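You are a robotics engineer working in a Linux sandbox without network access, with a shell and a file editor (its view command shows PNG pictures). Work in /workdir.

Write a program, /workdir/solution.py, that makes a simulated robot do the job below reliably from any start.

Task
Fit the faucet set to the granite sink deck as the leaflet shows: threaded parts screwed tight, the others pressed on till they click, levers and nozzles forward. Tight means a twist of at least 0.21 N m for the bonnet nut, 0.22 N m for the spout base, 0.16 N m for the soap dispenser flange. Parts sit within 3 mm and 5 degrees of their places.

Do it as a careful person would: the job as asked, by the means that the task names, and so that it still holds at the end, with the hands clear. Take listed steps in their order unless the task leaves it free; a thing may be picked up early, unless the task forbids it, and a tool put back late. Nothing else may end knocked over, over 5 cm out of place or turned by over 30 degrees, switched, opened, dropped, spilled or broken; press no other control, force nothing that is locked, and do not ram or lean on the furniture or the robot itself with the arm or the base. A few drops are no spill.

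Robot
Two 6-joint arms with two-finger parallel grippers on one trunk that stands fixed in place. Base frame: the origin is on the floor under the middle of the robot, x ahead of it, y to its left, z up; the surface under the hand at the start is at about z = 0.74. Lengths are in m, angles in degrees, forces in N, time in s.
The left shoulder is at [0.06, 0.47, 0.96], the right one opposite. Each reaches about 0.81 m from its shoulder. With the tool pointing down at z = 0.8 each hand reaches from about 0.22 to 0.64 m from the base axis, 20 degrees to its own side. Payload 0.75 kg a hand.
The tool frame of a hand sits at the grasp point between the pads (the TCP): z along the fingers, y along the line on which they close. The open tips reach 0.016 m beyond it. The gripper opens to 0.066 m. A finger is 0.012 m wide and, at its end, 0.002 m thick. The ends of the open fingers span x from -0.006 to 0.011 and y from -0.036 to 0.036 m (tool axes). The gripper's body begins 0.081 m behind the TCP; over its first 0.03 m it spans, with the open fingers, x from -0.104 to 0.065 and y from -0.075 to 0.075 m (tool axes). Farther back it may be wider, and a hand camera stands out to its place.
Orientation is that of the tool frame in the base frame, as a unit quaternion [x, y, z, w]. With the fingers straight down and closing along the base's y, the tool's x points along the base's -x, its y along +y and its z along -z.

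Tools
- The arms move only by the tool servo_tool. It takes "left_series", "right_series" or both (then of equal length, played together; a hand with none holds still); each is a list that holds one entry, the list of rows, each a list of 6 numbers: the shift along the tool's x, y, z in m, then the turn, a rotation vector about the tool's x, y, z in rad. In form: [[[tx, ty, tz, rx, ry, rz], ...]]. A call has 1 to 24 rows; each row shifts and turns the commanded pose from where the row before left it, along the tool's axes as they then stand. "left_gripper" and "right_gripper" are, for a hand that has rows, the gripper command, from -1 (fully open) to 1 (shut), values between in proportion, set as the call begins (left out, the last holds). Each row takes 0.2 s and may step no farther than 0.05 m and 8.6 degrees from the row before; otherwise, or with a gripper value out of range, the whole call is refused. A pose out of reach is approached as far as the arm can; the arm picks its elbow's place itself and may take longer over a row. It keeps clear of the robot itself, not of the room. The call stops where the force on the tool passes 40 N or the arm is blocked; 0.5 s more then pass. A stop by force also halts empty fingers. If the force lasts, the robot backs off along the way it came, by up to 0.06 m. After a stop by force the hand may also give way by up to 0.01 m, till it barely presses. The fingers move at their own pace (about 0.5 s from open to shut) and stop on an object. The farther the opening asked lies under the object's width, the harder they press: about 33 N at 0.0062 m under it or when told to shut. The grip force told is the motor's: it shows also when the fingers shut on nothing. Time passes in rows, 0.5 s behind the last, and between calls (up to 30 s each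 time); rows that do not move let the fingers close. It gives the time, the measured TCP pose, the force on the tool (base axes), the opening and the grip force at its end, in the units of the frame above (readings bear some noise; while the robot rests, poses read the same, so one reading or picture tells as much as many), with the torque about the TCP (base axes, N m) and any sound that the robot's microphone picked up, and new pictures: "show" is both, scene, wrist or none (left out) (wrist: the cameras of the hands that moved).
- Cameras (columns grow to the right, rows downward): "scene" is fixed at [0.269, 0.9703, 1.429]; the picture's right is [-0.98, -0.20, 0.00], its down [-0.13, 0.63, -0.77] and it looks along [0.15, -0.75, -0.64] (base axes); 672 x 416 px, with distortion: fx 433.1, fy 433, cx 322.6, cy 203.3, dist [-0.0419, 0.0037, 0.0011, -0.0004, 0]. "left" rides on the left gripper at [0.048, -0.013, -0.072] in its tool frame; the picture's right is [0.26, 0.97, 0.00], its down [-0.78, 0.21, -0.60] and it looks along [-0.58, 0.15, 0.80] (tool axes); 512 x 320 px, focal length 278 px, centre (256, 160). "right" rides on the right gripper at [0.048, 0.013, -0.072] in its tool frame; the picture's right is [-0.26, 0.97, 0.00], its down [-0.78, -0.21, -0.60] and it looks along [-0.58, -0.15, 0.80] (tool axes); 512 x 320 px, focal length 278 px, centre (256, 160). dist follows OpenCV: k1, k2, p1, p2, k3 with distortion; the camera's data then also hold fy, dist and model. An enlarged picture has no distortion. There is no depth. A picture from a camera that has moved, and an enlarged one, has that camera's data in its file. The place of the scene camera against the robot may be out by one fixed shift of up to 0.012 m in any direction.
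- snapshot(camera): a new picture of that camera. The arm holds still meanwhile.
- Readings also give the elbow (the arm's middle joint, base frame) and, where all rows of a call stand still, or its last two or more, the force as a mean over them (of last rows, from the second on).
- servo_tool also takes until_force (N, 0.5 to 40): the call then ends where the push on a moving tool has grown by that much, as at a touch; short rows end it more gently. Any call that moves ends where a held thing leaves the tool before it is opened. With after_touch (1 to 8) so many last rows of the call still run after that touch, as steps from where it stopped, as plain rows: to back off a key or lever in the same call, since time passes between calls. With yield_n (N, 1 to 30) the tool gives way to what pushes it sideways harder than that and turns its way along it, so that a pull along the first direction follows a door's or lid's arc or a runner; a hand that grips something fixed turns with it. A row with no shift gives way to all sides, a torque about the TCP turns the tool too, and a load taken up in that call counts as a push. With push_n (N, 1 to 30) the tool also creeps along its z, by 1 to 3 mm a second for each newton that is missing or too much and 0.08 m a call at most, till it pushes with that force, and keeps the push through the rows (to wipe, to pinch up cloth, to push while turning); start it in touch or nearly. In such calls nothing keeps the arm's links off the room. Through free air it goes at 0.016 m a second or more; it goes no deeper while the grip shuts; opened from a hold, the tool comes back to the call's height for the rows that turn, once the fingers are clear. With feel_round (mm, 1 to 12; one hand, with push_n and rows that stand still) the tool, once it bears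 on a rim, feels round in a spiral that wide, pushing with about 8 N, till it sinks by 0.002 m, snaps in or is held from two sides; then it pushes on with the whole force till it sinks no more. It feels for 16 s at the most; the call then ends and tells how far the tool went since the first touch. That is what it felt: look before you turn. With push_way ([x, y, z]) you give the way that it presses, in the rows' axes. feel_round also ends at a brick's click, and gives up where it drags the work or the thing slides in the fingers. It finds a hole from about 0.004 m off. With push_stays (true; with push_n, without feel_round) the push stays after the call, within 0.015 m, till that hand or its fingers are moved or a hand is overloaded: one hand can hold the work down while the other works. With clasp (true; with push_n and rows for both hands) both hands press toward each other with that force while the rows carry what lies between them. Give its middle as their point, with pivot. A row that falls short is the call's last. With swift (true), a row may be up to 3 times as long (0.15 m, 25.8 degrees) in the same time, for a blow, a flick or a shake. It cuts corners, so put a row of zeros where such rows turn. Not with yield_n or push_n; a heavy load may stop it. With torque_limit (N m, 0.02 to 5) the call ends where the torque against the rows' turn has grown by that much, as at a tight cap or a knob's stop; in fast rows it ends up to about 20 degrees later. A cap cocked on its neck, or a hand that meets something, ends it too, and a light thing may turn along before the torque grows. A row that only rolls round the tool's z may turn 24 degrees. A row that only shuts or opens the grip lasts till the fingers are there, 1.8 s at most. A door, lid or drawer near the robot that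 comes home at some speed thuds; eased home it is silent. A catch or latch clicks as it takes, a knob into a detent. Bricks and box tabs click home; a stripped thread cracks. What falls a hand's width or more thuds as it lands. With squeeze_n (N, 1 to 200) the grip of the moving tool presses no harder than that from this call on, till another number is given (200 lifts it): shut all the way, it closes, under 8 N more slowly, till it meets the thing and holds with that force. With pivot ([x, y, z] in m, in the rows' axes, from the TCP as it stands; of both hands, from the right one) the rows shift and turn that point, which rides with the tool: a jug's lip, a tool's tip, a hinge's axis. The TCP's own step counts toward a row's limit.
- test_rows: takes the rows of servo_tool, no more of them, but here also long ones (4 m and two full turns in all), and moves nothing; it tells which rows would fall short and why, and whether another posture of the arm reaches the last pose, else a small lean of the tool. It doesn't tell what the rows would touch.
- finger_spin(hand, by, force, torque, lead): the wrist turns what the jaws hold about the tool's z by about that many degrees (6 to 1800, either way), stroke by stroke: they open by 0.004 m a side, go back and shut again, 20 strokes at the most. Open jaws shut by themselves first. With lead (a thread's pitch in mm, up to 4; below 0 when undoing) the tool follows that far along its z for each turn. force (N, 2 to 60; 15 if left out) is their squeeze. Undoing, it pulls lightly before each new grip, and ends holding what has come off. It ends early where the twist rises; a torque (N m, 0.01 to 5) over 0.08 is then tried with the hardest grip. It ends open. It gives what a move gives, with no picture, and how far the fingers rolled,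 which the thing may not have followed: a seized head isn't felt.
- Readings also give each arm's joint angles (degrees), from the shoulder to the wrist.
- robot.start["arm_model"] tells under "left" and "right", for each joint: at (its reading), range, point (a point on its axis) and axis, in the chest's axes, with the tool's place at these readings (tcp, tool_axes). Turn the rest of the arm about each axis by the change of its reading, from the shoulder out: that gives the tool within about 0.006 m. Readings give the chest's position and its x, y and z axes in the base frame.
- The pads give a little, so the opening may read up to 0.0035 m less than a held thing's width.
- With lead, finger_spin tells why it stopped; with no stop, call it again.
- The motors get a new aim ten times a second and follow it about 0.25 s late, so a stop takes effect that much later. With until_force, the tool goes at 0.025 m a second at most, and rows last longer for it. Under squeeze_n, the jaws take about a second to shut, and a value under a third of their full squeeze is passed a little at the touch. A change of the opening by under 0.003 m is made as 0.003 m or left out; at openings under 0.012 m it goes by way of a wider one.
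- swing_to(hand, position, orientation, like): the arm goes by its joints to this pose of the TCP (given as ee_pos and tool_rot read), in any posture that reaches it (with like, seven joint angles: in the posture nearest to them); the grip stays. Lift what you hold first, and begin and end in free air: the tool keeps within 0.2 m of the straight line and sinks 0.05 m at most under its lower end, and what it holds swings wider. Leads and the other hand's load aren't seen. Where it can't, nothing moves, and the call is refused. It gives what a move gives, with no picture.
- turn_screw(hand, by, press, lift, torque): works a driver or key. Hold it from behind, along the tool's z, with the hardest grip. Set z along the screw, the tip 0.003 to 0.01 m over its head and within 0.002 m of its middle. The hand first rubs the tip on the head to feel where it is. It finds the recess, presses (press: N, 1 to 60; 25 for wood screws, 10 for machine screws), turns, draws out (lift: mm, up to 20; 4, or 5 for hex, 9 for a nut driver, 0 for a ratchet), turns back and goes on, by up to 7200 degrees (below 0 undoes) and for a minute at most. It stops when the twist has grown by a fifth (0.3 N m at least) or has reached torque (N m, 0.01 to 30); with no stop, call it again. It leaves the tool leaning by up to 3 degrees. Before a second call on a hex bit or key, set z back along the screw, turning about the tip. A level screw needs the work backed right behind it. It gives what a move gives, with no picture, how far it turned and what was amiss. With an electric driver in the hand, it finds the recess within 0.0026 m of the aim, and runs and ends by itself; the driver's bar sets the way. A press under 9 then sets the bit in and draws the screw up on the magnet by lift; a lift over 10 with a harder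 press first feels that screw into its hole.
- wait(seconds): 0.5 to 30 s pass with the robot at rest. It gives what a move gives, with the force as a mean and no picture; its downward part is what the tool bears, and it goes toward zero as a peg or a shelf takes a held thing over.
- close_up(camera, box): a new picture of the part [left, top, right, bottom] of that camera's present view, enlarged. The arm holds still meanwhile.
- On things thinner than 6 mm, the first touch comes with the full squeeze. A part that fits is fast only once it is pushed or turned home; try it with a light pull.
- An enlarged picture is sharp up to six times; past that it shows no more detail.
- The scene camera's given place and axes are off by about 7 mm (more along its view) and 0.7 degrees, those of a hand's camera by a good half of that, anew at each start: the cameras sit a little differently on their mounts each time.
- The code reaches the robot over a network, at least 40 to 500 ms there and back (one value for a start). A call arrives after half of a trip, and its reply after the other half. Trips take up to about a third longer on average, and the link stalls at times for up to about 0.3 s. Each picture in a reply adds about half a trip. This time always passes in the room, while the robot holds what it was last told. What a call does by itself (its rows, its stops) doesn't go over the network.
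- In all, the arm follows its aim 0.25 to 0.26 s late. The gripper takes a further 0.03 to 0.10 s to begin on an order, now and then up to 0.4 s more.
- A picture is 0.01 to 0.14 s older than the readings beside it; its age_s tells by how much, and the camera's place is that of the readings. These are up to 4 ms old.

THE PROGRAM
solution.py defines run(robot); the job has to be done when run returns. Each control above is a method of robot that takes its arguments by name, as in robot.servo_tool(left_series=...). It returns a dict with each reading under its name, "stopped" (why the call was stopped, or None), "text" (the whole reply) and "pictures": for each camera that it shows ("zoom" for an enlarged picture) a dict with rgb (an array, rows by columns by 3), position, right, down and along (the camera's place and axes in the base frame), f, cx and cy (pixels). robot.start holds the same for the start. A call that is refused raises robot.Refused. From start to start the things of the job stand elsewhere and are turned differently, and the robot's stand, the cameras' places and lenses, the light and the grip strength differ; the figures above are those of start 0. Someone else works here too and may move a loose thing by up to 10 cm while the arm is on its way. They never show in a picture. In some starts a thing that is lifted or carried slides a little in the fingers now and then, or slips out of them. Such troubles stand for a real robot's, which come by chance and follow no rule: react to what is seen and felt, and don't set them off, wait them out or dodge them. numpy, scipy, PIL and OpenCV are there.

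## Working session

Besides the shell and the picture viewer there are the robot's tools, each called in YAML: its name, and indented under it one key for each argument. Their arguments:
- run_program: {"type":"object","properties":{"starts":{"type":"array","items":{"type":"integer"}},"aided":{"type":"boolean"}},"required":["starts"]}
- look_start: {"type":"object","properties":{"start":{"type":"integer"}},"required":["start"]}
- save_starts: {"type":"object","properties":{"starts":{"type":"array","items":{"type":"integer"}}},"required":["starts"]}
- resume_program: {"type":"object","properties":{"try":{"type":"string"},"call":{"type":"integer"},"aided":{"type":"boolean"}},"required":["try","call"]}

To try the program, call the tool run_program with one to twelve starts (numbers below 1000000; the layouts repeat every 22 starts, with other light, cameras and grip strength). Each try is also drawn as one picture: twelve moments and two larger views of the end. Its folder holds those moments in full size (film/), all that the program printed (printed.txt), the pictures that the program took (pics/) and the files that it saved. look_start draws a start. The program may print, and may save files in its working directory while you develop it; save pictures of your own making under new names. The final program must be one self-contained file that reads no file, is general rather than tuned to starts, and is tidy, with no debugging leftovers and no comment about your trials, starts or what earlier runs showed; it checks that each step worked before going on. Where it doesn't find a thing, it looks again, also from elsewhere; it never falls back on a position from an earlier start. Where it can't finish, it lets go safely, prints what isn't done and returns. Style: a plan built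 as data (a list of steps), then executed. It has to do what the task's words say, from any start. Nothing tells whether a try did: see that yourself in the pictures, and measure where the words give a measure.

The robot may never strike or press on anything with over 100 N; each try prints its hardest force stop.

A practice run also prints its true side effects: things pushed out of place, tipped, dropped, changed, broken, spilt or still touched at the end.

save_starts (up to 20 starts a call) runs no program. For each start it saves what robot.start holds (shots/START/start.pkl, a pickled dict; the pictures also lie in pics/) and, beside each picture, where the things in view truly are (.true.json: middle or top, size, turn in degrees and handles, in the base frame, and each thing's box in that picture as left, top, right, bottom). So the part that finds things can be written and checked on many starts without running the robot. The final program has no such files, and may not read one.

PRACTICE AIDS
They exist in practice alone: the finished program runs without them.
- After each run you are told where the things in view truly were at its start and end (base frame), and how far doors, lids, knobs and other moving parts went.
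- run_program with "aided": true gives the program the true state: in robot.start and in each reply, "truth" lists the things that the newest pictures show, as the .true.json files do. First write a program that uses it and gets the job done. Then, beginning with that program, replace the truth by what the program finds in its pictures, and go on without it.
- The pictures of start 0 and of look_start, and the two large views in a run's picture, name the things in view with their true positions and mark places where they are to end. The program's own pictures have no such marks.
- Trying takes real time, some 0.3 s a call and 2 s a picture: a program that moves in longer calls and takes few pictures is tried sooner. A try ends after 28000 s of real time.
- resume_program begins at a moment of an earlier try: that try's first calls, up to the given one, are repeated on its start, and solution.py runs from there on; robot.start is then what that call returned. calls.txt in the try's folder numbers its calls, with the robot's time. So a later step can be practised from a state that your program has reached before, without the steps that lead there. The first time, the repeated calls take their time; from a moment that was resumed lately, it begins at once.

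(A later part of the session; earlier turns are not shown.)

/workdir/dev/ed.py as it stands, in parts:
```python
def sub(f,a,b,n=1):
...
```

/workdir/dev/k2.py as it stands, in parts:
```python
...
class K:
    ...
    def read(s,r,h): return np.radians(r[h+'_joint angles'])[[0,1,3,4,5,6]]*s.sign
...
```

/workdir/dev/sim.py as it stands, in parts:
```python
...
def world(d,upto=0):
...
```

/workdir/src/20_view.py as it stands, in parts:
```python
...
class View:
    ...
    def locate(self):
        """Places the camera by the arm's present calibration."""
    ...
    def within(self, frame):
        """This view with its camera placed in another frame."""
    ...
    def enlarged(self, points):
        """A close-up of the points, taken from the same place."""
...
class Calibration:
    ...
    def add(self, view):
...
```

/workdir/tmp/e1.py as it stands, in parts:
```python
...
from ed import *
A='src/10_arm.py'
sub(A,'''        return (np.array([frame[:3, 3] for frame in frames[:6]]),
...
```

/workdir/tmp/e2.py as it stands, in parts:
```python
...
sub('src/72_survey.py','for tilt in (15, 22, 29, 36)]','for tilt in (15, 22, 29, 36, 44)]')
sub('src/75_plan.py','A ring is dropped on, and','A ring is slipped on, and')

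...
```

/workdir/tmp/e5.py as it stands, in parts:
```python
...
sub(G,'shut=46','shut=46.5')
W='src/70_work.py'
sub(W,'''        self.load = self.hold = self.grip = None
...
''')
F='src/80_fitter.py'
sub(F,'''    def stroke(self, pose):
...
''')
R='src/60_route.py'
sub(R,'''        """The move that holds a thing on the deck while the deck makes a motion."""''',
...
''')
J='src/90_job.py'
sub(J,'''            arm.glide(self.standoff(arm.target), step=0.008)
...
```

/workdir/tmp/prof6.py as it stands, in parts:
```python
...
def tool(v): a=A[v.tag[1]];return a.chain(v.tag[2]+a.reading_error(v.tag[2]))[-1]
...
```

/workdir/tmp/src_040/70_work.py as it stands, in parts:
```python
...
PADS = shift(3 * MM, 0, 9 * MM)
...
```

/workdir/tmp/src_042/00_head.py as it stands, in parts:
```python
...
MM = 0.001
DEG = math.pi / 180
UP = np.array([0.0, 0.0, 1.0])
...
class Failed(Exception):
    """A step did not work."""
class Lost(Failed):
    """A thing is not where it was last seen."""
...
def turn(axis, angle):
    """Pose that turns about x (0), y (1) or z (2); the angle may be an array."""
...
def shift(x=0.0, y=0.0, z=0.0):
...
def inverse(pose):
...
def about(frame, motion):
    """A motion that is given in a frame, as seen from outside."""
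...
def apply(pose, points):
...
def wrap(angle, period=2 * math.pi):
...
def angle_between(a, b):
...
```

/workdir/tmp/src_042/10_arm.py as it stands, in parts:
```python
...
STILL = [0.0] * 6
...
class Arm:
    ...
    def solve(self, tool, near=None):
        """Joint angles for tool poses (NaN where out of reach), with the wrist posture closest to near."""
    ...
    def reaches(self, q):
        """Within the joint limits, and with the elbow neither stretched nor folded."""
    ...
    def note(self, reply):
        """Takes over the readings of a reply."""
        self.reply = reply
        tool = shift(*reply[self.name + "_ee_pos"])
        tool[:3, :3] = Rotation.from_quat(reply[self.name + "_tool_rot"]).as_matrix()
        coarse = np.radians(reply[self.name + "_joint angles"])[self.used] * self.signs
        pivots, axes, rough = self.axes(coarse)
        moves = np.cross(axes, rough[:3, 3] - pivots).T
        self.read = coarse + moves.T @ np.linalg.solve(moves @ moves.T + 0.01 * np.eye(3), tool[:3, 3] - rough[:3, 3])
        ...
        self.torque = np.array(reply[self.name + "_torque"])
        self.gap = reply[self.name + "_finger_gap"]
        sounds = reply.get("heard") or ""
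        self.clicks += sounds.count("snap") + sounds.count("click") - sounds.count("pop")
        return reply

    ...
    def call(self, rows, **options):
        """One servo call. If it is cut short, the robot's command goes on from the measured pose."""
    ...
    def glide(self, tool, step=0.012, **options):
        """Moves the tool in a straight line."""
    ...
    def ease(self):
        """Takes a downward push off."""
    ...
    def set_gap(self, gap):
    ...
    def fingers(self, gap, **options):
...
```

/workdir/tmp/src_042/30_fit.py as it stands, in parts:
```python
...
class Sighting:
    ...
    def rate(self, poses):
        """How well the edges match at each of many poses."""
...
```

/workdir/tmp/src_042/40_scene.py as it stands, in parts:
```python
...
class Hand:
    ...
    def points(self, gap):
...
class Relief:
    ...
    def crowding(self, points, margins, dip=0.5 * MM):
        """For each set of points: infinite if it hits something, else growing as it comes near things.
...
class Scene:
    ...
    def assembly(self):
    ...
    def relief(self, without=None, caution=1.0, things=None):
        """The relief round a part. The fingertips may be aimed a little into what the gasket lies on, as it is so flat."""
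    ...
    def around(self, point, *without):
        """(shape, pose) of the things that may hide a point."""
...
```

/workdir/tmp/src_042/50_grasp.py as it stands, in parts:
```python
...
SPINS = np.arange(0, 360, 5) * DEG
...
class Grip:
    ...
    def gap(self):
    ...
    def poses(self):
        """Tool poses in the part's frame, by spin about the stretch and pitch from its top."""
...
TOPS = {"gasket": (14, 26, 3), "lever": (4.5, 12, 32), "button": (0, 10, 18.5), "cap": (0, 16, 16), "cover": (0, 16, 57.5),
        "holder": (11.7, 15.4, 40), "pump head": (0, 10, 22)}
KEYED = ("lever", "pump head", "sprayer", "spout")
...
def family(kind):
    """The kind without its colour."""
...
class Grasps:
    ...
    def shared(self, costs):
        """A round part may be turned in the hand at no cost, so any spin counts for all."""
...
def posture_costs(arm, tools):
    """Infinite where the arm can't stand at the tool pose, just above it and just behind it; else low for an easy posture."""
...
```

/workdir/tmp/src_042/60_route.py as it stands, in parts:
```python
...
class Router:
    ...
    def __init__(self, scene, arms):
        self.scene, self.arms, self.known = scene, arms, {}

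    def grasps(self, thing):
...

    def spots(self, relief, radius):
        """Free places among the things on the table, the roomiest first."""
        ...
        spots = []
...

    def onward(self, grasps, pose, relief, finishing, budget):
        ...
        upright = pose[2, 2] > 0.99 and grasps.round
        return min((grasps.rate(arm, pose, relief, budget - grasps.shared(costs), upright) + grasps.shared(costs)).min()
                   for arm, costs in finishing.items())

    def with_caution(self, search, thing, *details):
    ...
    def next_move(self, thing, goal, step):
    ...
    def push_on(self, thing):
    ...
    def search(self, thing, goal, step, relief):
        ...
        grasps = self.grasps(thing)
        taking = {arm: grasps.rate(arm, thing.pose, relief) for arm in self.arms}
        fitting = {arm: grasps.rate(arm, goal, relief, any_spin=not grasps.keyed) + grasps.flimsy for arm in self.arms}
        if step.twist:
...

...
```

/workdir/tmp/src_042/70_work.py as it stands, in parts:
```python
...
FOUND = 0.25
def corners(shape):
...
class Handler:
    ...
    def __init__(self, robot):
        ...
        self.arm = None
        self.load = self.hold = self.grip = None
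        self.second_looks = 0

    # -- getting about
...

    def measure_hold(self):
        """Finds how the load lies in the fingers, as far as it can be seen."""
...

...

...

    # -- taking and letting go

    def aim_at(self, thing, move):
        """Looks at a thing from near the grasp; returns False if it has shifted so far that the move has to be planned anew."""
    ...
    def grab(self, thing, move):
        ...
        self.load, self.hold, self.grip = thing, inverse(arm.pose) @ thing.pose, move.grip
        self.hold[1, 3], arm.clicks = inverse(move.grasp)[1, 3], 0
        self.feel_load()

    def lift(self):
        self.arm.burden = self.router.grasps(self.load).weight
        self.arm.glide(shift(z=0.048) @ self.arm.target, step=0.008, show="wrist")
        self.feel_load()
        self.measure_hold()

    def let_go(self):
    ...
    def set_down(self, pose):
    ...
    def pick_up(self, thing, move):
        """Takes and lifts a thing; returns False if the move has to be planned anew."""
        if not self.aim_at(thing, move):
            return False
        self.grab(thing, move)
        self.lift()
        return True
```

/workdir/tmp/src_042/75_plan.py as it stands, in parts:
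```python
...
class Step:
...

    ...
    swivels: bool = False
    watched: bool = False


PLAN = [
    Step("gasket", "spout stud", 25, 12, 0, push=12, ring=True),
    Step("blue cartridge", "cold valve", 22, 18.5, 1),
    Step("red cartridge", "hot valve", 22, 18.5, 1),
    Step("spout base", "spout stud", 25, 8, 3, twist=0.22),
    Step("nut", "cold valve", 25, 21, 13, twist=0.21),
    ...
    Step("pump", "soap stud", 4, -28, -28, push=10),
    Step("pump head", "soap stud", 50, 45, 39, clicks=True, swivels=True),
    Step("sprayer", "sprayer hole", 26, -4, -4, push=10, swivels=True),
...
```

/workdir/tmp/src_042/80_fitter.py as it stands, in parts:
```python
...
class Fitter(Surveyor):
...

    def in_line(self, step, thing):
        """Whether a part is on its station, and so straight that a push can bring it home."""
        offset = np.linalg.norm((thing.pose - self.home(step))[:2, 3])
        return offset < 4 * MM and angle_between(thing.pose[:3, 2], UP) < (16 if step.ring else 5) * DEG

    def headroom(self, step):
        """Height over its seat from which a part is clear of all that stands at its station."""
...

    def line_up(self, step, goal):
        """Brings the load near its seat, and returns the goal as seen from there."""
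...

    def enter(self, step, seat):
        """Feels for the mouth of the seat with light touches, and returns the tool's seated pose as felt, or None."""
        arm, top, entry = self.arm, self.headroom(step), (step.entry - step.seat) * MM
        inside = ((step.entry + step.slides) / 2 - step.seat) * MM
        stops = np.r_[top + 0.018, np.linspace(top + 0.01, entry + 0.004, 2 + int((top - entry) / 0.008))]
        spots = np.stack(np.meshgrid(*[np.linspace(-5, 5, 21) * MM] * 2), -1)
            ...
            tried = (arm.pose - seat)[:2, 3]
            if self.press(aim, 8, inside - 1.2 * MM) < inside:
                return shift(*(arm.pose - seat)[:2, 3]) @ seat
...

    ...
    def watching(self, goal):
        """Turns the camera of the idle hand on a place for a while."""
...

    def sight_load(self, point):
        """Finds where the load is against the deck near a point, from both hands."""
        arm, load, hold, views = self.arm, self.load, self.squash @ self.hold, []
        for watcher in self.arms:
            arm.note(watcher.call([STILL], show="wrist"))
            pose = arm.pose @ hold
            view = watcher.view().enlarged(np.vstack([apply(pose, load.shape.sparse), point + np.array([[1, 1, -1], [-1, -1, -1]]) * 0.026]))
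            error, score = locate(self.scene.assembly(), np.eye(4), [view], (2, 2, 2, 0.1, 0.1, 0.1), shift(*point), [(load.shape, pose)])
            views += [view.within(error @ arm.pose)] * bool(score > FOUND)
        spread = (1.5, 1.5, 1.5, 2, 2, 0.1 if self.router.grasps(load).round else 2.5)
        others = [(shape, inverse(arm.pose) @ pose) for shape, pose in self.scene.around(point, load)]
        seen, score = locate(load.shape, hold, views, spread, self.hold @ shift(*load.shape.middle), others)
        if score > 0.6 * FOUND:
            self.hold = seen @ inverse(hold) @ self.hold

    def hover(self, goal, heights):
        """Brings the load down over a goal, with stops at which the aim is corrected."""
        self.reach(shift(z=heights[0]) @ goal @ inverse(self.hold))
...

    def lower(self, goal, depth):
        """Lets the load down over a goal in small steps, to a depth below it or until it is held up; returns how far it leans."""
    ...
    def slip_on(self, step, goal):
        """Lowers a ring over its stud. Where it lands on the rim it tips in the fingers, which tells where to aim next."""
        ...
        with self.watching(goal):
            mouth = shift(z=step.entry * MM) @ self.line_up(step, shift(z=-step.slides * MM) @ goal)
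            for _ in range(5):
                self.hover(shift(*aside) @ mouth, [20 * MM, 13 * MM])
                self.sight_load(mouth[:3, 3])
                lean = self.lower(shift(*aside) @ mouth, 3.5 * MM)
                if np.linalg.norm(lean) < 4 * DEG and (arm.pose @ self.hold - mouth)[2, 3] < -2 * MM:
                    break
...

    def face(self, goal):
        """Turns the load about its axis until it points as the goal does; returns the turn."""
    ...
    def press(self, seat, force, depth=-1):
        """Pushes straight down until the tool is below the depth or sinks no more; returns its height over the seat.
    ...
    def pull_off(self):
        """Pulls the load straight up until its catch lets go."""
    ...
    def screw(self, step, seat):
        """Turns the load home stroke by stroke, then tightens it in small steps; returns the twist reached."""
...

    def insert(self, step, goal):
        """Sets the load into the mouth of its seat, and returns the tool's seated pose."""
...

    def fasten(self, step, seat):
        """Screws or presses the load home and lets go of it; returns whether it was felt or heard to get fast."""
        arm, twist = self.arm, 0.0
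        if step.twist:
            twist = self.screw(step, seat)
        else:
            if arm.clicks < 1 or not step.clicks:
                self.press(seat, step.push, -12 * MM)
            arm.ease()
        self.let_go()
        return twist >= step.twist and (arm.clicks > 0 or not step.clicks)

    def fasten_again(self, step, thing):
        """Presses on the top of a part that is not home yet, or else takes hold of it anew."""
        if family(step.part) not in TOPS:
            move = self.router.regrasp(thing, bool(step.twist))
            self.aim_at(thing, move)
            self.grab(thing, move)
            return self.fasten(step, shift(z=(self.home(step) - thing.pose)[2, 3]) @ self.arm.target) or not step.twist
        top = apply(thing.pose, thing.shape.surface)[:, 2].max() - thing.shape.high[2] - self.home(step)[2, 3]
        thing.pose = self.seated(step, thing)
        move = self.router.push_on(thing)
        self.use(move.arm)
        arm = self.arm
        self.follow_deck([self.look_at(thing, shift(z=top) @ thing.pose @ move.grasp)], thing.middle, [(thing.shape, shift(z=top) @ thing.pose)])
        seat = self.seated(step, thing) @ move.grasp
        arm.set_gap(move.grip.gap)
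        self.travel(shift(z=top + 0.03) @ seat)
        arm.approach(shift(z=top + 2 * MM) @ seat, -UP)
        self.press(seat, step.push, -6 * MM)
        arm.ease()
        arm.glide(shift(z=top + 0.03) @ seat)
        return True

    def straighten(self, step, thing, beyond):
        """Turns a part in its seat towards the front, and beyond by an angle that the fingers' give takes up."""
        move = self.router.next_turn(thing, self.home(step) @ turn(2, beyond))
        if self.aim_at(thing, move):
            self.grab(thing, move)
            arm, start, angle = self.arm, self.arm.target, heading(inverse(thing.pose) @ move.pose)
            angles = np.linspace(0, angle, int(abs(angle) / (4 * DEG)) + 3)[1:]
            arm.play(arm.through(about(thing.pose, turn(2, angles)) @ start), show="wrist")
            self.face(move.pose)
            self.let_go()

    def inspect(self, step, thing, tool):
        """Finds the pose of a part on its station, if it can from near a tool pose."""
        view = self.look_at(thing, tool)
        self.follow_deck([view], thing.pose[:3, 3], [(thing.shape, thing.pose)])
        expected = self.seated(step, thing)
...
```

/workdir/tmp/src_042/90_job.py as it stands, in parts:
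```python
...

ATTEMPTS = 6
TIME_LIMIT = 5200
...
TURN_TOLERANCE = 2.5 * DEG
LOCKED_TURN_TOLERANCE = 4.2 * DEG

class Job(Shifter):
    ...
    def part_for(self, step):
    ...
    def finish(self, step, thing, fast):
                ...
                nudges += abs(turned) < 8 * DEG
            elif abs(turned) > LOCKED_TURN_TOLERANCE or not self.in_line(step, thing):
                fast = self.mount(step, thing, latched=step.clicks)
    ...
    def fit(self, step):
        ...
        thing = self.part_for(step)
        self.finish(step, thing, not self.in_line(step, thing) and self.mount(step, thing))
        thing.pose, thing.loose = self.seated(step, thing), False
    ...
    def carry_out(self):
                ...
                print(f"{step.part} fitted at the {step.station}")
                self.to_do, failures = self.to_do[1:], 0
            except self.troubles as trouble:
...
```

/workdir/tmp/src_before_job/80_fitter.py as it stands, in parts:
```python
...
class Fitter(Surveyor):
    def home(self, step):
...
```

```bash
cd /workdir; cat dev/ed.py; cat > tmp/e50.py <<'E'
import sys;sys.path.insert(0,'dev')
from ed import *
sub('src/10_arm.py','''        self.gap = reply[self.name + "_finger_gap"]
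''','''        self.gap, self.squeeze = reply[self.name + "_finger_gap"], reply[self.name + "_grip_force"]
''')
W='src/70_work.py'
sub(W,'''        self.load = self.hold = self.grip = None
        self.second_looks = 0
''','''        self.load = self.hold = self.grip = None
        self.rival_holds, self.second_looks = [], 0
''')
s=open(W).read();a=s.index('    def measure_hold(self):');b=s.index('    # -- taking and letting go')
s=s[:a]+'''    def match_hold(self, hold, views, spread, frame, others):
        """The hold near a given one that best matches views in the tool's frame, and its score."""
        seen, score = locate(self.load.shape, self.squash @ hold, views, spread, frame, others)
        return seen @ inverse(self.squash @ hold) @ hold, score

    def measure_hold(self):
        """Finds how the load lies in the fingers. One camera can be misled, so a large slide is noted as doubtful."""
        self.feel_load()
        arm, load = self.arm, self.load
        view = arm.view().enlarged(apply(arm.pose @ self.hold, corners(load.shape)))
        others = [(shape, inverse(view.tool) @ pose) for shape, pose in self.scene.around(view.tool[:3, 3], load)]
        searches = [((1.2, 0.4, 1.2, 1, 1.5, 1), PADS), ((3.5, 0.4, 3.5, 1.5, 7, 2), PADS)]
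        if not self.router.grasps(load).round:
            searches.append(((1, 1, 1, 1, 1, 9), self.hold @ shift(z=self.grip.low * MM)))
        (kept, score), *slides = [self.match_hold(self.hold, [view.within(view.tool)], *search, others) for search in searches]
        slid, rival = max(slides, key=operator.itemgetter(1))
        if 0 < max(score, rival) < FOUND:
            raise Failed(f"the {load.kind} lies badly in the fingers")
        if rival > score + 0.05:
            self.rival_holds += [kept, slid]
        self.hold = slid if rival > score + (0.05 if self.grip.shut else 0.09) else kept

    def feel_load(self):
        """Makes sure of the load: a soft one by the force of the grip, any other by the gap."""
        if self.load and (self.arm.squeeze < 1 if self.grip.shut else self.arm.gap < max(self.grip.width - 8, 2) * MM):
            kind, self.load, self.arm.burden = self.load.kind, None, 0.0
            raise Lost(f"the {kind} is not in the fingers")

'''+s[b:]
open(W,'w').write(s)
sub(W,'''        self.hold[1, 3], arm.clicks = inverse(move.grasp)[1, 3], 0
''','''        self.hold[1, 3], self.rival_holds, arm.clicks = inverse(move.grasp)[1, 3], [], 0
''')
sub(W,'''step=0.008, show="wrist")
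        self.feel_load()
        self.measure_hold()
''','''step=0.008, show="wrist")
        self.measure_hold()
''')
P='src/75_plan.py'
sub(P,'''    watched: bool = False
''','''    watched: bool = False

    @property
    def inside(self):
        """The height over its seat below which the part is surely in the mouth."""
        return ((self.entry + self.slides) / 2 - self.seat) * MM
''')
sub(P,'50, 45, 39, clicks=True, swivels=True','50, 45, 39, clicks=True')
F='src/80_fitter.py'
sub(F,'''        inside = ((step.entry + step.slides) / 2 - step.seat) * MM
''','')
sub(F,'if self.press(aim, 8, inside - 1.2 * MM) < inside:','if self.press(aim, 8, step.inside - 1.2 * MM) < step.inside:')
sub(F,'''    def in_line(self, step, thing):
        """Whether a part is on its station, and so straight that a push can bring it home."""
        offset = np.linalg.norm((thing.pose - self.home(step))[:2, 3])
        return offset < 4 * MM and angle_between(thing.pose[:3, 2], UP) < (16 if step.ring else 5) * DEG
''','''    def in_line(self, step, pose):
        """Whether a part at this pose is on its station, and so straight that a push can bring it home."""
        offset = np.linalg.norm((pose - self.home(step))[:2, 3])
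        return offset < 4 * MM and angle_between(pose[:3, 2], UP) < (16 if step.ring else 5) * DEG
''')
sub(F,'''    def line_up(self, step, goal):''','''    def attainable(self, goal, leans=(0,)):
        """A goal so spun and leaned that the hand gets there with the load as it now lies, if it doesn't as it is."""
        arm, hand = self.arm, self.scene.hand
        if self.router.grasps(self.load).keyed or arm.reaches(arm.solve(shift(z=[0, 0.03]) @ goal @ inverse(self.hold))).all():
            return goal
        spins, leans = (grid.ravel() for grid in np.meshgrid(wrap(SPINS), np.multiply(leans, DEG)))
        tools = goal @ turn(2, spins) @ inverse(self.hold) @ about(shift(*self.hold[:3, 3]), turn(1, leans))
        costs = self.scene.relief(self.load, 0.33).crowding(apply(tools, hand.points(self.grip.gap)), hand.margins)
        costs += np.sqrt(posture_costs(arm, tools)) + np.abs(spins) + (leans / (3 * DEG)) ** 2
        if np.isinf(costs.min()):
            raise Failed(f"the station is out of reach with the {self.load.kind} as it lies")
        return tools[costs.argmin()] @ self.hold

    def line_up(self, step, goal):''')
s=open(F).read();a=s.index('    def sight_load(self, point):');b=s.index('    def hover(self')
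s=s[:a]+'''    def sight_load(self, point):
        """Finds where the load is against the deck near a point, from both hands, and so decides between rival holds."""
        arm, load, views = self.arm, self.load, []
        for watcher in self.arms:
            arm.note(watcher.call([STILL], show="wrist"))
            pose = arm.pose @ self.squash @ self.hold
            view = watcher.view().enlarged(np.vstack([apply(pose, load.shape.sparse), point + np.array([[1, 1, -1], [-1, -1, -1]]) * 0.026]))
            error, score = locate(self.scene.assembly(), np.eye(4), [view], (2, 2, 2, 0.1, 0.1, 0.1), shift(*point), [(load.shape, pose)])
            views += [view.within(error @ arm.pose)] * bool(score > FOUND)
        spread = (1.5, 1.5, 1.5, 2, 2, 0.1 if self.router.grasps(load).round else 2.5)
        others = [(shape, inverse(arm.pose) @ pose) for shape, pose in self.scene.around(point, load)]
        fits = [self.match_hold(hold, views, spread, hold @ shift(*load.shape.middle), others) for hold in [self.hold] + self.rival_holds]
        hold, score = max(fits, key=lambda fit: fit[1] + 0.02 * (fit is fits[0]))
        if score > 0.6 * FOUND:
            self.hold, self.rival_holds = hold, []

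'''+s[b:]
open(F,'w').write(s)
sub(F,'''            mouth = shift(z=step.entry * MM) @ self.line_up(step, shift(z=-step.slides * MM) @ goal)
            for _ in range(5):
                self.hover(shift(*aside) @ mouth, [20 * MM, 13 * MM])
                self.sight_load(mouth[:3, 3])
                lean = self.lower(shift(*aside) @ mouth, 3.5 * MM)
''','''            goal = shift(z=step.slides * MM) @ self.line_up(step, shift(z=-step.slides * MM) @ goal)
            for _ in range(5):
                mouth = shift(*aside, (step.entry - step.slides) * MM) @ self.attainable(goal, range(-16, 17, 2))
                self.hover(mouth, [20 * MM, 13 * MM])
                self.sight_load(mouth[:3, 3] - [*aside, 0])
                lean = self.lower(mouth, 3.5 * MM) - mouth[:2, 2]
''')
s=open(F).read();a=s.index('    def insert(self');b=s.index('    def fasten_again(self')
s=s[:a]+'''    def fasten(self, step, seat):
        """Screws or presses the load home; returns whether it was felt or heard to get fast."""
        if step.twist:
            return self.screw(step, seat) >= step.twist
        if self.arm.clicks < 1 or not step.clicks:
            self.press(seat, step.push, -12 * MM)
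        self.arm.ease()
        return self.arm.clicks > 0 or not step.clicks

    def would_stay(self, step, goal):
        """Whether a load that has not clicked stands in its seat, and has not just slid in the fingers on the rim."""
        arm, mouth = self.arm, shift(z=self.headroom(step)) @ goal
        self.rival_holds += [inverse(arm.pose) @ shift(z=(level - step.seat) * MM) @ goal for level in (step.entry, step.slides)]
        with self.watching(mouth):
            self.sight_load(mouth[:3, 3])
        pose = arm.pose @ self.hold
        return self.in_line(step, pose) and -4 * MM < (pose - goal)[2, 3] < step.inside + 0.5 * MM

    def insert(self, step, goal):
        """Sets the load into its seat, fastens it and lets go of it; returns whether it got fast."""
        arm = self.arm
        arm.clicks = 0
        for attempt in range(4):
            goal = self.line_up(step, self.attainable(goal))
            mouth, watched = shift(z=self.headroom(step)) @ goal, bool(step.watched or self.rival_holds or attempt)
            if watched:
                self.hover(mouth, [20 * MM])
                with self.watching(mouth):
                    self.sight_load(mouth[:3, 3])
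            seat = self.enter(step, goal @ inverse(self.hold))
            if seat is None:
                continue
            fast = self.fasten(step, self.face(goal) @ seat if family(step.part) in KEYED and not watched else seat)
            if fast or not step.clicks or self.would_stay(step, goal):
                self.let_go()
                return fast
            arm.glide(shift(z=(mouth - arm.pose @ self.hold)[2, 3] + 0.024) @ arm.target, step=0.006)
        raise Failed(f"the {step.part} does not go in")

'''+s[b:]
open(F,'w').write(s)
sub(F,'''            return self.fasten(step, shift(z=(self.home(step) - thing.pose)[2, 3]) @ self.arm.target) or not step.twist
''','''            fast = self.fasten(step, shift(z=(self.home(step) - thing.pose)[2, 3]) @ self.arm.target)
            self.let_go()
            return fast or not step.twist
''')
R='src/60_route.py'
sub(R,'''        self.scene, self.arms, self.known = scene, arms, {}
''','''        self.scene, self.arms, self.known, self.setbacks = scene, arms, {}, []
''')
sub(R,'''    def spots(self, relief, radius):''','''    def aversion(self, grasps, arm):
        """Extra cost of the grasps that are like those of moves which went wrong, the more the oftener that happened."""
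        costs = np.zeros(grasps.costs.shape)
        for count, move in enumerate(self.setbacks):
            same_pitch = np.exp(-((grasps.poses[..., 2, :3] - move.grasp[2, :3]) ** 2).sum(-1) / 0.07)
            same_spin = (grasps.poses[..., :3, 1] @ move.grasp[:3, 1]) ** 2
            costs += (move.arm is arm) * 2 ** count * same_pitch * (1 + same_spin)
        return np.minimum(costs, 18)

    def spots(self, relief, radius):''')
sub(R,'''        return min((grasps.rate(arm, pose, relief, budget - grasps.shared(costs), upright) + grasps.shared(costs)).min()
                   for arm, costs in finishing.items())
''','''        rest = {arm: grasps.shared(costs) + self.aversion(grasps, arm) for arm, costs in finishing.items()}
        return min((grasps.rate(arm, pose, relief, budget - costs, upright) + costs).min() for arm, costs in rest.items())
''')
sub(R,'''        taking = {arm: grasps.rate(arm, thing.pose, relief) for arm in self.arms}
        fitting''','''        taking = {arm: grasps.rate(arm, thing.pose, relief) + self.aversion(grasps, arm) for arm in self.arms}
        fitting''')
Jf='src/90_job.py'
sub(Jf,'ATTEMPTS = 6','ATTEMPTS = 8')
sub(Jf,'LOCKED_TURN_TOLERANCE = 4.2','LOCKED_TURN_TOLERANCE = 4.3')
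sub(Jf,'''            if self.aim_at(thing, move):
                self.grab(thing, move)
                if latched:
                    self.pull_off()
                self.lift()
                if move.final and step.ring:
                    return self.slip_on(step, move.pose)
                if move.final:
                    return self.fasten(step, self.insert(step, move.pose))
                self.set_down(move.pose)
                latched = False
''','''            if not self.aim_at(thing, move):
                continue
            try:
                self.grab(thing, move)
                if latched:
                    self.pull_off()
                self.lift()
                if move.final:
                    return self.slip_on(step, move.pose) if step.ring else self.insert(step, move.pose)
                self.set_down(move.pose)
            except Failed:
                self.router.setbacks.append(move)
                raise
            latched = False
''')
sub(Jf,'or not self.in_line(step, thing):','or not self.in_line(step, thing.pose):')
sub(Jf,'not self.in_line(step, thing) and','not self.in_line(step, thing.pose) and')
sub(Jf,'self.to_do, failures = self.to_do[1:], 0','self.to_do, self.router.setbacks, failures = self.to_do[1:], [], 0')
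E
python3 tmp/e50.py; grep -n 'in_line\|doubt_load\|MERIT =' src/*.py dev/*.py; sed -n 1,60p dev/sim.py | cut -c1-220
```

```text
def sub(f,a,b,n=1):
    s=open('/workdir/'+f).read();assert s.count(a)>=1,(f,a[:60]);assert n is None or s.count(a)==n,(f,a[:60],s.count(a));open('/workdir/'+f,'w').write(s.replace(a,b))
def between(f,a,b,new):
    s=open('/workdir/'+f).read();i=s.index(a);j=s.index(b,i+1) if b else len(s);open('/workdir/'+f,'w').write(s[:i]+new+s[j:])
src/45_find.py:3:MERIT = operator.itemgetter(0)
src/80_fitter.py:23:    def in_line(self, step, pose):
src/80_fitter.py:267:        return self.in_line(step, pose) and -4 * MM < (pose - goal)[2, 3] < step.inside + 0.5 * MM
src/85_deck.py:144:        if not self.router.grasps(thing).weight or thing.pose[2, 2] < 0.9 or self.in_line(step, thing):
src/90_job.py:52:            elif abs(turned) > LOCKED_TURN_TOLERANCE or not self.in_line(step, thing.pose):
src/90_job.py:83:        self.finish(step, thing, not self.in_line(step, thing.pose) and self.mount(step, thing))
"""offline kinematic robot for checking routes: python3 dev/sim.py START..."""
import sys;sys.path.insert(0,'/workdir/dev')
import lib,traceback
from lib import *
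def fmt(x,k=1000,n=0): return '['+' '.join(f'{v*k:.{n}f}' for v in np.ravel(x))+']'
class Rb:
    class Refused(Exception): pass
    def __init__(s,start): s.start=start
N=dict(calls=0,rows=0,pics=0)
class G: W=None
def play(self,path,rest=2,show='none',**o):
    self.reply={'time_s':0}
    if not len(path): return
    self.goal=path[-1]
    assert not np.isnan(path).any()
    self.read=self.goal;N['calls']+=1;N['rows']+=len(path)+rest;N['pics']+=show!='none';self.cut_short=False;self.aim_known=True
    bad=~((np.array(path)>self.limits[:,0]-5*DEG)&(np.array(path)<self.limits[:,1]+[5*DEG,1.5*DEG,5*DEG,5*DEG,5*DEG,5*DEG])).all()
    if bad: print('   LIMITS',np.degrees(path[-1]))
Arm.play=play
Arm.swing=lambda s,q:play(s,[q]) or True
Arm.view=lambda s:None
def fingers(s,gap,**o):
    s.set_gap(gap);s.gap=gap if gap>0.001 and abs(gap-.0465)>1e-6 else G.W.pending
Arm.fingers=fingers
_sg=Arm.set_gap
def sg(s,g):
    _sg(s,g)
    if not G.W.load and g>0 and abs(g-.0465)>1e-6: s.gap=g
Arm.set_gap=sg
class Sim(Job):
    log=[]
    def survey(s,steps):
        if s.failed: raise SystemExit
        if s.deck_place is None: s.deck_place=s.scene.deck.pose
    def free_hand(s): s.failed=bool(s.to_do)
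    def sight(s,t,v): pass
    def measure_hold(s): pass
    def follow_deck(s,*a): return np.eye(4)
    def look_at(s,thing,tool=None,*a):
        super().look_at(thing,tool,*a);v=s.arm.sample.with_gap(GRIP_OPEN);P=apply(thing.pose,thing.shape.sparse)
        vis=v.within(v.tool@inverse(s.arm.target)).shows(P,s.scene.around(thing.middle,thing)).mean()
        if vis<.6: s.log.append(f'(look{vis:.1f})')
    def grab(s,thing,move):
        s.pending=move.grip.width*MM;s.log.append(('' if thing.kind==s.step.part else f'[{thing.kind}]')+f'{move.arm.name[0]}{move.cost:.0f}'+('' if move.final else '>'));super().grab(thing,move)
    def drag(s,side,pose):
        d=s.scene.deck.pose;r=super().drag(side,pose);s.log.append(f'(DRAG {side} {fmt((pose-d)[:2,3])} {heading(inverse(s.deck_place)@pose)/DEG:.0f} {r})');return r
    def line_up(self,step,goal):
        arm, mouth = self.arm, shift(z=self.headroom(step)) @ goal
        rim = apply(mouth, lathe((14, -8), (14, 0), (7, 0), sides=12)[0].reshape(-1, 3))
        t=self.lookout(self.places_near(mouth @ inverse(self.hold), (20, 35, 50, 65)), rim, margin=1);self.travel(t)
        v=arm.sample.with_gap(arm.gap);vis=v.within(v.tool@inverse(t)).shows(rim,[(self.load.shape,t@self.hold)]).mean()
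        if vis<.5: self.log.append(f'(vis{vis:.1f})')
        # straight glide to the mouth must be free
        rel=self.scene.relief(self.load,.33);top=shift(z=.018)@mouth@inverse(self.hold)
        if step.ring or step.watched: return goal
        q=arm.goal;self.reach(top)
        if arm.goal is not q: self.log.append('(round)')
        for h in np.linspace(self.headroom(step)+.018,0,12):
            T=shift(z=h)@goal@inverse(self.hold);arm.glide(T)
            if not arm.comfortable(arm.goal): self.log.append('(UNCOMF)');break
```

```bash
cd /workdir; python3 - <<'E'
import sys;sys.path.insert(0,'dev')
from ed import *
sub('src/85_deck.py','self.in_line(step, thing):','self.in_line(step, thing.pose):')
sub('src/80_fitter.py','self.sight_load(mouth[:3, 3] - [*aside, 0])','self.sight_load(mouth[:3, 3])')
sub('dev/sim.py',"    s.set_gap(gap);s.gap=gap if","    s.squeeze=5;s.set_gap(gap);s.gap=gap if")
E
sed -n 61,135p dev/sim.py | cut -c1-240; cat dev/simall.sh; cat src/85_deck.py | sed -n 95,160p
```

```text
        return goal
    def enter(s,step,seat): return seat
    def tow(s,step,thing):
        p=thing.pose;r=super().tow(step,thing)
        if r:
            st=s.scene.of_kind('stand')[0];st.pose=shift(*(thing.pose-p)[:3,3])@st.pose;s.log.append(f'(TOW {fmt((thing.pose-p)[:3,3])})')
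        return r
    def travel(s,tool,**o):
        if s.load and s.load.kind=='spout':
            a=s.arm;j=a.journey;g=s.router.grasps(s.load);q0=a.goal
            def jj(path,**o):
                P=np.array([q0]+list(path));T=a.chain(P)[-1];L=T@s.hold;st=np.array([g.strain(a,l,inverse(s.hold)) for l in L])
                up=np.r_[False,np.diff(P[:,1])<-1e-3]
                s.log.append(f'(lean{np.degrees(np.arccos(L[:,2,2].min().clip(-1,1))):.0f} up{st[up,0].max() if up.any() else -9:.1f} end{st[-1,0]:.1f})');a.journey=j;return j(path,**o)
            a.journey=jj
        super().travel(tool,**o)
    def sight_load(s,p):
        for a in s.arms:
            v=a.sample.with_gap(GRIP_OPEN);P=apply(s.arm.target@s.hold,s.load.shape.sparse)
            if a is not s.arm and (not a.comfortable(a.goal) or not v.within(v.tool@inverse(a.target)).shows(P).all()): s.log.append(f'(WATCH {v.within(v.tool@inverse(a.target)).shows(P).mean():.1f} {v.within(v.tool@inverse(a.target)).shows
    def fasten(s,step,seat):
        s.arm.glide(seat)
        if step.twist:
            lo,hi=s.stroke(shift(z=2*MM)@seat@s.hold,1)
            if hi-lo<60*DEG: s.log.append(f'(STR{(hi-lo)/DEG:.0f}/{np.diff(s.stroke(shift(z=2*MM)@seat@s.hold,.33))[0]/DEG:.0f})')
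        th=s.load;s.let_go()
        if family(step.part) in TOPS:
            try:
                m=s.router.push_on(th);a=math.degrees(math.acos(-m.grasp[2,2]))
            except Failed: s.log.append('(NOTOP)')
        return True
    def check(s,step,thing):
        s.look_at(thing,s.arm.target)
        return 0,heading(inverse(s.home(step))@thing.pose) if family(step.part) in KEYED else 0
    def fit(s,step):
        s.log=[];t=time.time();s.step=step
        try: super().fit(step)
        except Exception as e:
            s.log.append('<'+' '.join(f.name for f in traceback.extract_tb(e.__traceback__)[1:])+'>')
            if not isinstance(e,Failed): print(repr(e),*s.log);raise SystemExit
            if SKIP:
                s.log.append(f'!!!! {e}');s.load=None;th=s.part_for(step);th.pose,th.loose=s.home(step),False
                s.arm.goal=s.arm.read=s.arm.solve(shift(0.22, 0.55 * s.arm.side, 1.12) @ hand_down(0, 0))
            else: raise
        finally:
            if any(c.isupper() or c in '![' for c in ''.join(s.log)) or len([l for l in s.log if l[0] in 'lr'])>3 or step.part=='spout': print(f'{step.part}: {" ".join(s.log)}',end='; ',flush=True)
SKIP=True
lib.print=lambda *a:None if 'fitted' in a[0] else print('\n  !!',*a)
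def load_scene(W,d):
    W.scene.table,T=pickle.load(open(f'/workdir/runs/{d}/things.pkl','rb'))
    for k,p,l in T: W.scene.add(k,p,l)
    if not W.scene.of_kind('rails'): W.scene.add('rails',W.scene.of_kind('tray')[0].pose,True)
    W.scene.area=np.vstack([apply(t.pose,t.shape.sparse)[:,:2] for t in W.scene.things if t.kind!='sprayer'])
def world(d,upto=0):
    if isinstance(d,int): d=D[d]
    n=int(d.split('start')[-1])%22
    W=G.W=Sim(Rb(pickle.load(open(f'/workdir/shots/{n if n<20 else 0}/start.pkl','rb'))),PLAN);W.failed=False
    load_scene(W,d)
    for W.arm in W.arms: W.park()
    for s in PLAN[:upto]:
        t=W.part_for(s);t.pose=W.home(s);t.loose=False
    W.to_do=W.to_do[upto:]
    return W
D=sorted([d.split('/')[-2] for d in glob.glob('/workdir/runs/03[12]_*/things.pkl')],key=lambda d:int(d.split('start')[1]))
if __name__=='__main__':
  for d in sys.argv[1:]:
    d,_,u=d.partition(':');W=world(int(d) if d.isdigit() else d,int(u or 0))
    print('\n==',d,end=' ');t=time.time()
    try: W.carry_out();W.log=[];d=W.scene.deck.pose;W.pending=0;W.withdraw();print('END',fmt((d-W.deck_place)[:2,3]),fmt((W.scene.deck.pose-W.deck_place)[:2,3]),*W.log,end=' ')
    except SystemExit: pass
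    print(N['calls'],'calls',round(time.time()-t),'s');N.update(calls=0,rows=0,pics=0)
#!/bin/bash
cd /workdir; a=("$@"); n=${#a[@]}; h=$(( (n+1)/2 ))
OMP_NUM_THREADS=1 timeout 560 python3 dev/sim.py "${a[@]:0:h}" > tmp/simA.txt 2>&1 &
OMP_NUM_THREADS=1 timeout 560 python3 dev/sim.py "${a[@]:h}" > tmp/simB.txt 2>&1; wait; cat tmp/simA.txt tmp/simB.txt | grep -v '^$' | sed -E 's/ [0-4]s;/;/g'
        deck, handle = self.scene.deck.pose, self.handle(side)
        move = self.router.drag(handle, pose @ inverse(deck))
        if move.cost >= HOPELESS:
            return False
        self.use(move.arm)
        self.follow_deck([self.look_at(handle, handle.pose @ move.grasp)], handle.middle)
        self.grab(handle, move)
        self.swing_deck(side, heading(inverse(deck) @ pose))
        self.let_go()
        return True

    def push_back(self):
        """Pushes the deck back with the fingertips, end by end, while it is astray."""
        scene, feet = self.scene, np.array([[0, DECK_FOOT, 0], [0, -DECK_FOOT, 0]])
        for _ in range(3):
            deck = scene.deck.pose
            astray = (apply(self.deck_place, feet) - apply(deck, feet))[:, 0]
            side = 1 - 2 * astray.argmax()
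            back = swung(deck, side, min(0.01 - astray.max(), 0))
            if astray.mean() < 1.2 * ASTRAY or not self.fits(back):
                return
            edge = deck @ shift(-np.sign(deck[0, 0]) * 0.05, side * 0.205, -0.012) @ turn(2, math.pi * (deck[0, 0] < 0))
            arm, tool = self.router.nudge(edge, back @ inverse(deck))
            self.use(arm)
            self.follow_deck([self.look_at(scene.of_kind(HANDLES[side])[0], tool)], edge[:3, 3])
            tool = scene.deck.pose @ inverse(deck) @ tool
            arm.fingers(0)
            self.travel(shift(-0.03) @ tool)
            arm.approach(tool, unit(edge[:3, 0]))
            self.swing_deck(side, heading(inverse(deck) @ back))
            arm.glide(shift(-0.03) @ arm.target)

    def shift_deck(self, shifting):
        """Makes the first swing of a shift, after clearing away the parts in its way; returns whether it did."""
        if not shifting:
            return False
        scene, (side, halfway, end) = self.scene, shifting
        for _ in range(12):
            ahead = [other for other in scene.things if other.is_part and (other.middle - scene.deck.middle)[0] < 0]
            in_the_way = self.under(halfway, ahead, 0.018) + self.under(end, ahead, 0.018)
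            if not in_the_way:
                return self.drag(side, halfway)
            move = self.router.clear_away(in_the_way[0], [*self.on_deck_at(shift(-0.02) @ halfway), *self.on_deck_at(shift(-0.02) @ end)])
            if self.pick_up(in_the_way[0], move):
                self.set_down(move.pose)
        return False

    def tow(self, step, thing):
        """Draws a heavy part a little nearer in its stand, if the arm can't lift it where it is; returns whether it set out to."""
        if not self.router.grasps(thing).weight or thing.pose[2, 2] < 0.9 or self.in_line(step, thing.pose):
            return False
        move = self.router.next_move(thing, self.home(step), step)
        strain = self.router.grasps(thing).strain(move.arm, thing.pose, move.grasp)[0]
        distance = min(0.012 + 0.05 * strain, self.tow_left)
        if strain < 0.1 or distance < 0.01:
            return False
        if self.aim_at(thing, move):
            self.grab(thing, move)
            arm, self.tow_left = self.arm, self.tow_left - distance
            for _ in range(3):
                arm.glide(shift(*distance / 3 * unit((arm.shoulder - thing.middle) * [1, 1, 0])) @ arm.target, step=0.003)
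                arm.learn_trim((0.7, 0.7, 0))
            self.let_go()
        return True
```

```bash
cd /workdir; python3 - <<'E'
import sys;sys.path.insert(0,'dev')
from ed import *
sub('dev/sim.py',"        th=s.load;s.let_go()\n        if family(step.part) in TOPS:\n            try:\n                m=s.router.push_on(th);a=math.degrees(math.acos(-m.grasp[2,2]))\n            except Failed: s.log.append('(NOTOP)')\n","")
sub('dev/sim.py',"    def measure_hold(s): pass\n","    def measure_hold(s): s.rival_holds=[s.hold]\n")
sub('dev/sim.py',"if step.ring or step.watched: return goal","return goal")
E
cat > tmp/odd.py <<'E'
"""every kind x rest pose at a free spot: does the route end?"""
import sys;sys.path.insert(0,'/workdir/dev')
from sim import *
lay=int(sys.argv[1]);seen=set();only=sys.argv[2:]
for i,step in enumerate(PLAN):
    if family(step.part) in seen or only and family(step.part).split()[-1] not in only: continue
    seen.add(family(step.part));W=world(lay,i);th=W.part_for(step);g=W.router.grasps(th);out=[]
    spots=W.router.spots(W.scene.relief(th),min(th.shape.radius+.01,.07))
    for k,(rest,odd) in enumerate(g.rests):
      if odd>1: continue
      for yaw in (0,2.1):
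        th.pose=shift(*spots[(k+(yaw>0)*3)%len(spots)],W.scene.table)@turn(2,yaw)@rest;seq=[];t=time.time()
        try:
            for n in range(4):
                m=W.router.next_move(th,shift(z=step.slides*step.ring*MM)@W.home(step),step)
                seq.append(f'{m.cost:.0f}'+('' if m.final else f'>{angle_between(m.pose[:3,2],UP)/DEG:.0f}'))
                if m.final: break
                th.pose=m.pose
            else: seq.append('LOOP')
        except Failed: seq.append('NOWAY')
        out.append(f'{angle_between(rest[:3,2],UP)/DEG:.0f}: '+' '.join(seq))
    print(step.part,'|',' | '.join(out),flush=True)
E
(OMP_NUM_THREADS=1 timeout 570 python3 dev/sim.py 0 12 19 > tmp/simA.txt 2>&1 &) ; OMP_NUM_THREADS=1 timeout 570 python3 tmp/odd.py 3 2>&1 | cut -c1-250; cut -c1-900 tmp/simA.txt
```

```text
gasket | 0: 7 | 0: 8
blue cartridge | 0: 0 | 0: 1 | 80: 9>80 3 | 80: 5
spout base | 0: 1 | 0: 1 | 105: 13>105 7 | 105: 7 | 180: NOWAY | 180: NOWAY
nut | 0: 1 | 0: 2 | 90: 39>90 18>90 39>90 12>0 LOOP | 90: 11>0 1 | 180: 35>90 17>90 11>0 1 | 180: 35>90 15>90 11>0 1
escutcheon | 0: 1 | 0: 1 | 97: 9>97 4 | 97: 6 | 180: 13>97 4 | 180: 12>97 4
cold lever | 0: 1 | 0: 1 | 94: NOWAY | 94: NOWAY | 94: NOWAY | 94: NOWAY | 174: 35>174 35>174 35>174 35>174 LOOP | 174: 36>174 35>174 35>174 35>174 LOOP
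blue button | 0: 1 | 0: 1 | 45: 1 | 45: 2 | 180: 35>180 35>180 35>180 35>180 LOOP | 180: 35>180 35>180 35>180 35>180 LOOP
cap | 0: 1 | 0: 1 | 90: 9 | 90: 4 | 180: 13>90 4 | 180: 13>90 4
cover | 0: 1 | 0: 1 | 90: 7>90 4 | 90: 4
flange | 0: 1 | 0: 1 | 107: 14>107 8 | 107: 8 | 180: NOWAY | 180: NOWAY
holder | 0: 1 | 0: 1 | 105: 8>56 2 | 105: 5 | 56: 2 | 56: 3 | 180: NOWAY | 180: NOWAY
pump | 81: 7>81 4 | 81: 4

== 0 cap: [air gap body]r4 (DRAG -1 [-45 5] -16 True) l2; spout: l4 (lean1 up1.2 end0.3) (lean0 up-0.1 end0.1); END [-45 5] [-45 5] 364 calls 92 s

== 12 nut: [cap]l3> [holder]l3> [hot lever]l4> [pump head]l3> [escutcheon]r3> [air gap body]l1 (DRAG -1 [-53 -9] 19 True) [soap stud]r1 (DRAG 1 [-13 -4] 14 True) r5; spout: l6 (lean1 up-1.1 end-1.7) (lean0 up-2.1 end0.4) (WATCH 1.0 1.0); END [-66 -13] [-19 -8] (look0.0) 435 calls 100 s

== 19 spout base: l4 (vis0.4) (STR35/40); cap: [sprayer]l3> [air gap body]l1 (DRAG -1 [-40 -2] 14 True) l1; spout: l8 (TOW [-24 8 0]) l6 (lean1 up-0.0 end0.3) (vis0.0); END [-40 -2] [-40 -2] 365 calls 97 s
```

```bash
cd /workdir; ls -d runs/03[6-9]_* runs/04*_* | wc -l; for d in runs/03[6-9]_* runs/04*_*; do [ -f $d/steps.txt ] && awk -v d=${d:5} '/^STEP/{p=$3" "$4; n++} /TROUBLE.*not in the fingers/ && p!~/gasket/{print d, substr($0,1,110); f=1} f&&/MOVED/{print "     ", substr($0,1,70)} /^STEP/{f=0}' $d/steps.txt; done | head -50; cat runs/03[6-9]_*/steps.txt runs/04*_*/steps.txt | grep -c '^  grab'; sed -n '/^def catalogue\|^def part_shapes\|"gasket": Shape/,/"pump head"/p' src/15_shapes.py | cut -c1-170; grep -n -A8 'def lever\|def button' src/15_shapes.py | cut -c1-170
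```

```text
55
039_start5   TROUBLE #1039 Lost('the flange is not in the fingers') < fit mount lift feel_load
041_start23   FREE TROUBLE #439 Lost('the spout base is not in the fingers') < free_hand set_down travel feel_load
        MOVED deck [661 113 768] by 42 lean 0
        MOVED air gap body [704 308 818] by 81 lean 0
        MOVED hot valve [687 230 813] by 65 lean 0
        MOVED spout stud [670 152 814] by 50 lean 0
        MOVED cold valve [653 74 813] by 34 lean 0
        MOVED sprayer hole [636 -5 787] by 19 lean 0
        MOVED soap stud [619 -83 810] by 5 lean 0
        MOVED gasket [670 152 803] by 50 lean 0
        MOVED blue cartridge [653 74 831] by 34 lean 0
        MOVED red cartridge [687 230 831] by 65 lean 0
        MOVED spout base [670 152 826] by 245 lean 0
041_start41   TROUBLE #711 Lost('the escutcheon is not in the fingers') < fit mount lift feel_load
        MOVED tray [471 -368 759] by 9000 lean 0
        MOVED stand [585 279 758] by 9000 lean 0
        MOVED cold lever [441 -150 755] by 9000 lean 0
        MOVED hot lever [374 -41 755] by 9000 lean 0
        MOVED blue button [449 -398 778] by 9000 lean 0
        MOVED red button [444 -342 778] by 9000 lean 0
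        MOVED cap [470 380 747] by 9000 lean 0
        MOVED cover [347 73 760] by 9000 lean 89
        MOVED flange [322 -257 751] by 9000 lean 0
        MOVED holder [440 -530 759] by 9000 lean 0
        MOVED pump [733 -429 750] by 9000 lean 81
        MOVED pump head [431 25 750] by 9000 lean 0
        MOVED sprayer [456 145 752] by 9000 lean 89
        MOVED spout [615 282 845] by 9000 lean 2
        MOVED escutcheon [327 -139 756] by 9000 lean 0
        MOVED escutcheon [367 170 756] by 9000 lean 0
        MOVED rails [470 -368 782] by 9000 lean 0
042_start21   TROUBLE #398 Lost('the nut is not in the fingers') < fit mount lift feel_load
        MOVED tray [498 -370 757] by 8 lean 0
        MOVED blue button [472 -397 776] by 8 lean 0
        MOVED red button [475 -341 776] by 8 lean 0
        MOVED rails [498 -370 779] by 8 lean 0
042_start56   TROUBLE #859 Lost('the hot lever is not in the fingers') < fit finish mount lift feel_load
        MOVED hot lever [485 56 863] by 5 lean 0
713
        "gasket": Shape(lathe("black", (20, 0), (26, 0), (26, 3), (14, 3), (14, 0), (20, 0))),
        "red cartridge": cartridge("red"), "blue cartridge": cartridge("blue"),
        "hot lever": lever("red"), "cold lever": lever("blue"), "red button": button("red"), "blue button": button("blue"),
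        "spout base": Shape(lathe("chrome", (13.5, 12), (13.5, 0), (26, 0), (26, 3.6), (20, 9), (18, 11.5), (18, 33.7), (15.1, 40),
                                  (11.6, 40), (10, 37.5), (10, 26), (13.5, 26), (13.5, 12))),
        "nut": Shape(lathe("brass", (12, 0), (16, 0), (16, 14.5), (14.5, 16), (9, 16), sides=6),
                     lathe("brass", (12, 16), (7, 16), (7, 12), (13, 12), (13, 0), (14, 0))),
        "escutcheon": Shape(lathe("chrome", (20, 15), (20, 0), (25.8, 0), (25.8, 2.6), (23.1, 6), (22.5, 29), (18, 35.8), (7, 36),
                                  (7, 32.4), (20, 28), (20, 15))),
        "cap": Shape(lathe("white", (0, 12), (15.7, 12), (15.7, 0), (17.7, 0), (17.7, 14.8), (16.7, 16), (0, 16))),
        "cover": Shape(lathe("chrome", (0, 50), (18.5, 50), (18.5, 0), (21.5, 0), *grooves, (21.5, 51), (20.8, 53.4), (19.2, 55.2),
                             (17, 56.4), (9, 57.7), (0, 58))),
        "flange": Shape(lathe("chrome", (10.5, 8), (10.5, 0), (21, 0), (21, 2.8), (16.3, 7.4), (15, 21.8), (12.9, 24), (7.7, 24),
                              (6.7, 22), (6.7, 16), (10.5, 16), (10.5, 8))),
        "holder": Shape(lathe("black", (10.5, 20), (10.5, 0), (12, 0), (14, 2.5), (14, 14), (21.7, 14), (21.7, 17), (17, 21), (15.4, 40),
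                              (11.7, 40), (10.7, 38), (10.5, 20))),
        "pump": Shape(lathe("white", (0, 0), (2.6, 0), (2.6, 16), (6, 22), (6, 52), (11, 52), (11, 61), (3.5, 61), (3.5, 77),
                            (2.6, 78), (0, 78))),
        "pump head": Shape(lathe("chrome", (0, 12), (4, 12), (4, 0), (11.5, 0), (11.5, 20), (9.8, 21.7), (0, 22.5)),
144:def lever(colour):
145-    return Shape(lathe("chrome", (0, 18), (4.5, 18), (4.5, 0), (15, 0), (15, 4.6), (14, 7.9), colour, (13.9, 12.3), "chrome",
146-                       (13.5, 30.2), (12, 32), (4.5, 32), (4.5, 23), (0, 23)),
147-                 lathe("chrome", (0, 10), (6, 10), (6, 16), (4.6, 22), "white", (6.4, 58), (2.2, 65), (0, 65), pose=sideways(21)))
148-
149-
150:def button(colour):
151-    return Shape(lathe(colour, (0, 0), (3, 0), (4, 1.5), (4, 8), (11, 8), (11, 16.2), (9.8, 17.6), (0, 19)))
152-
153-
154-def stud(radius, height, ring=None):
155-    foot = [ring, (0, 0), (15.8, 0), (15.8, 1), (radius, 1), "brass"] if ring else ["brass", (0, 0), (radius, 0)]
156-    return Shape(lathe(*foot, (radius, height - 1.6), (radius - 0.9, height), (radius - 3, height), (radius - 3, 2), (0, 2)))
157-
158-
```

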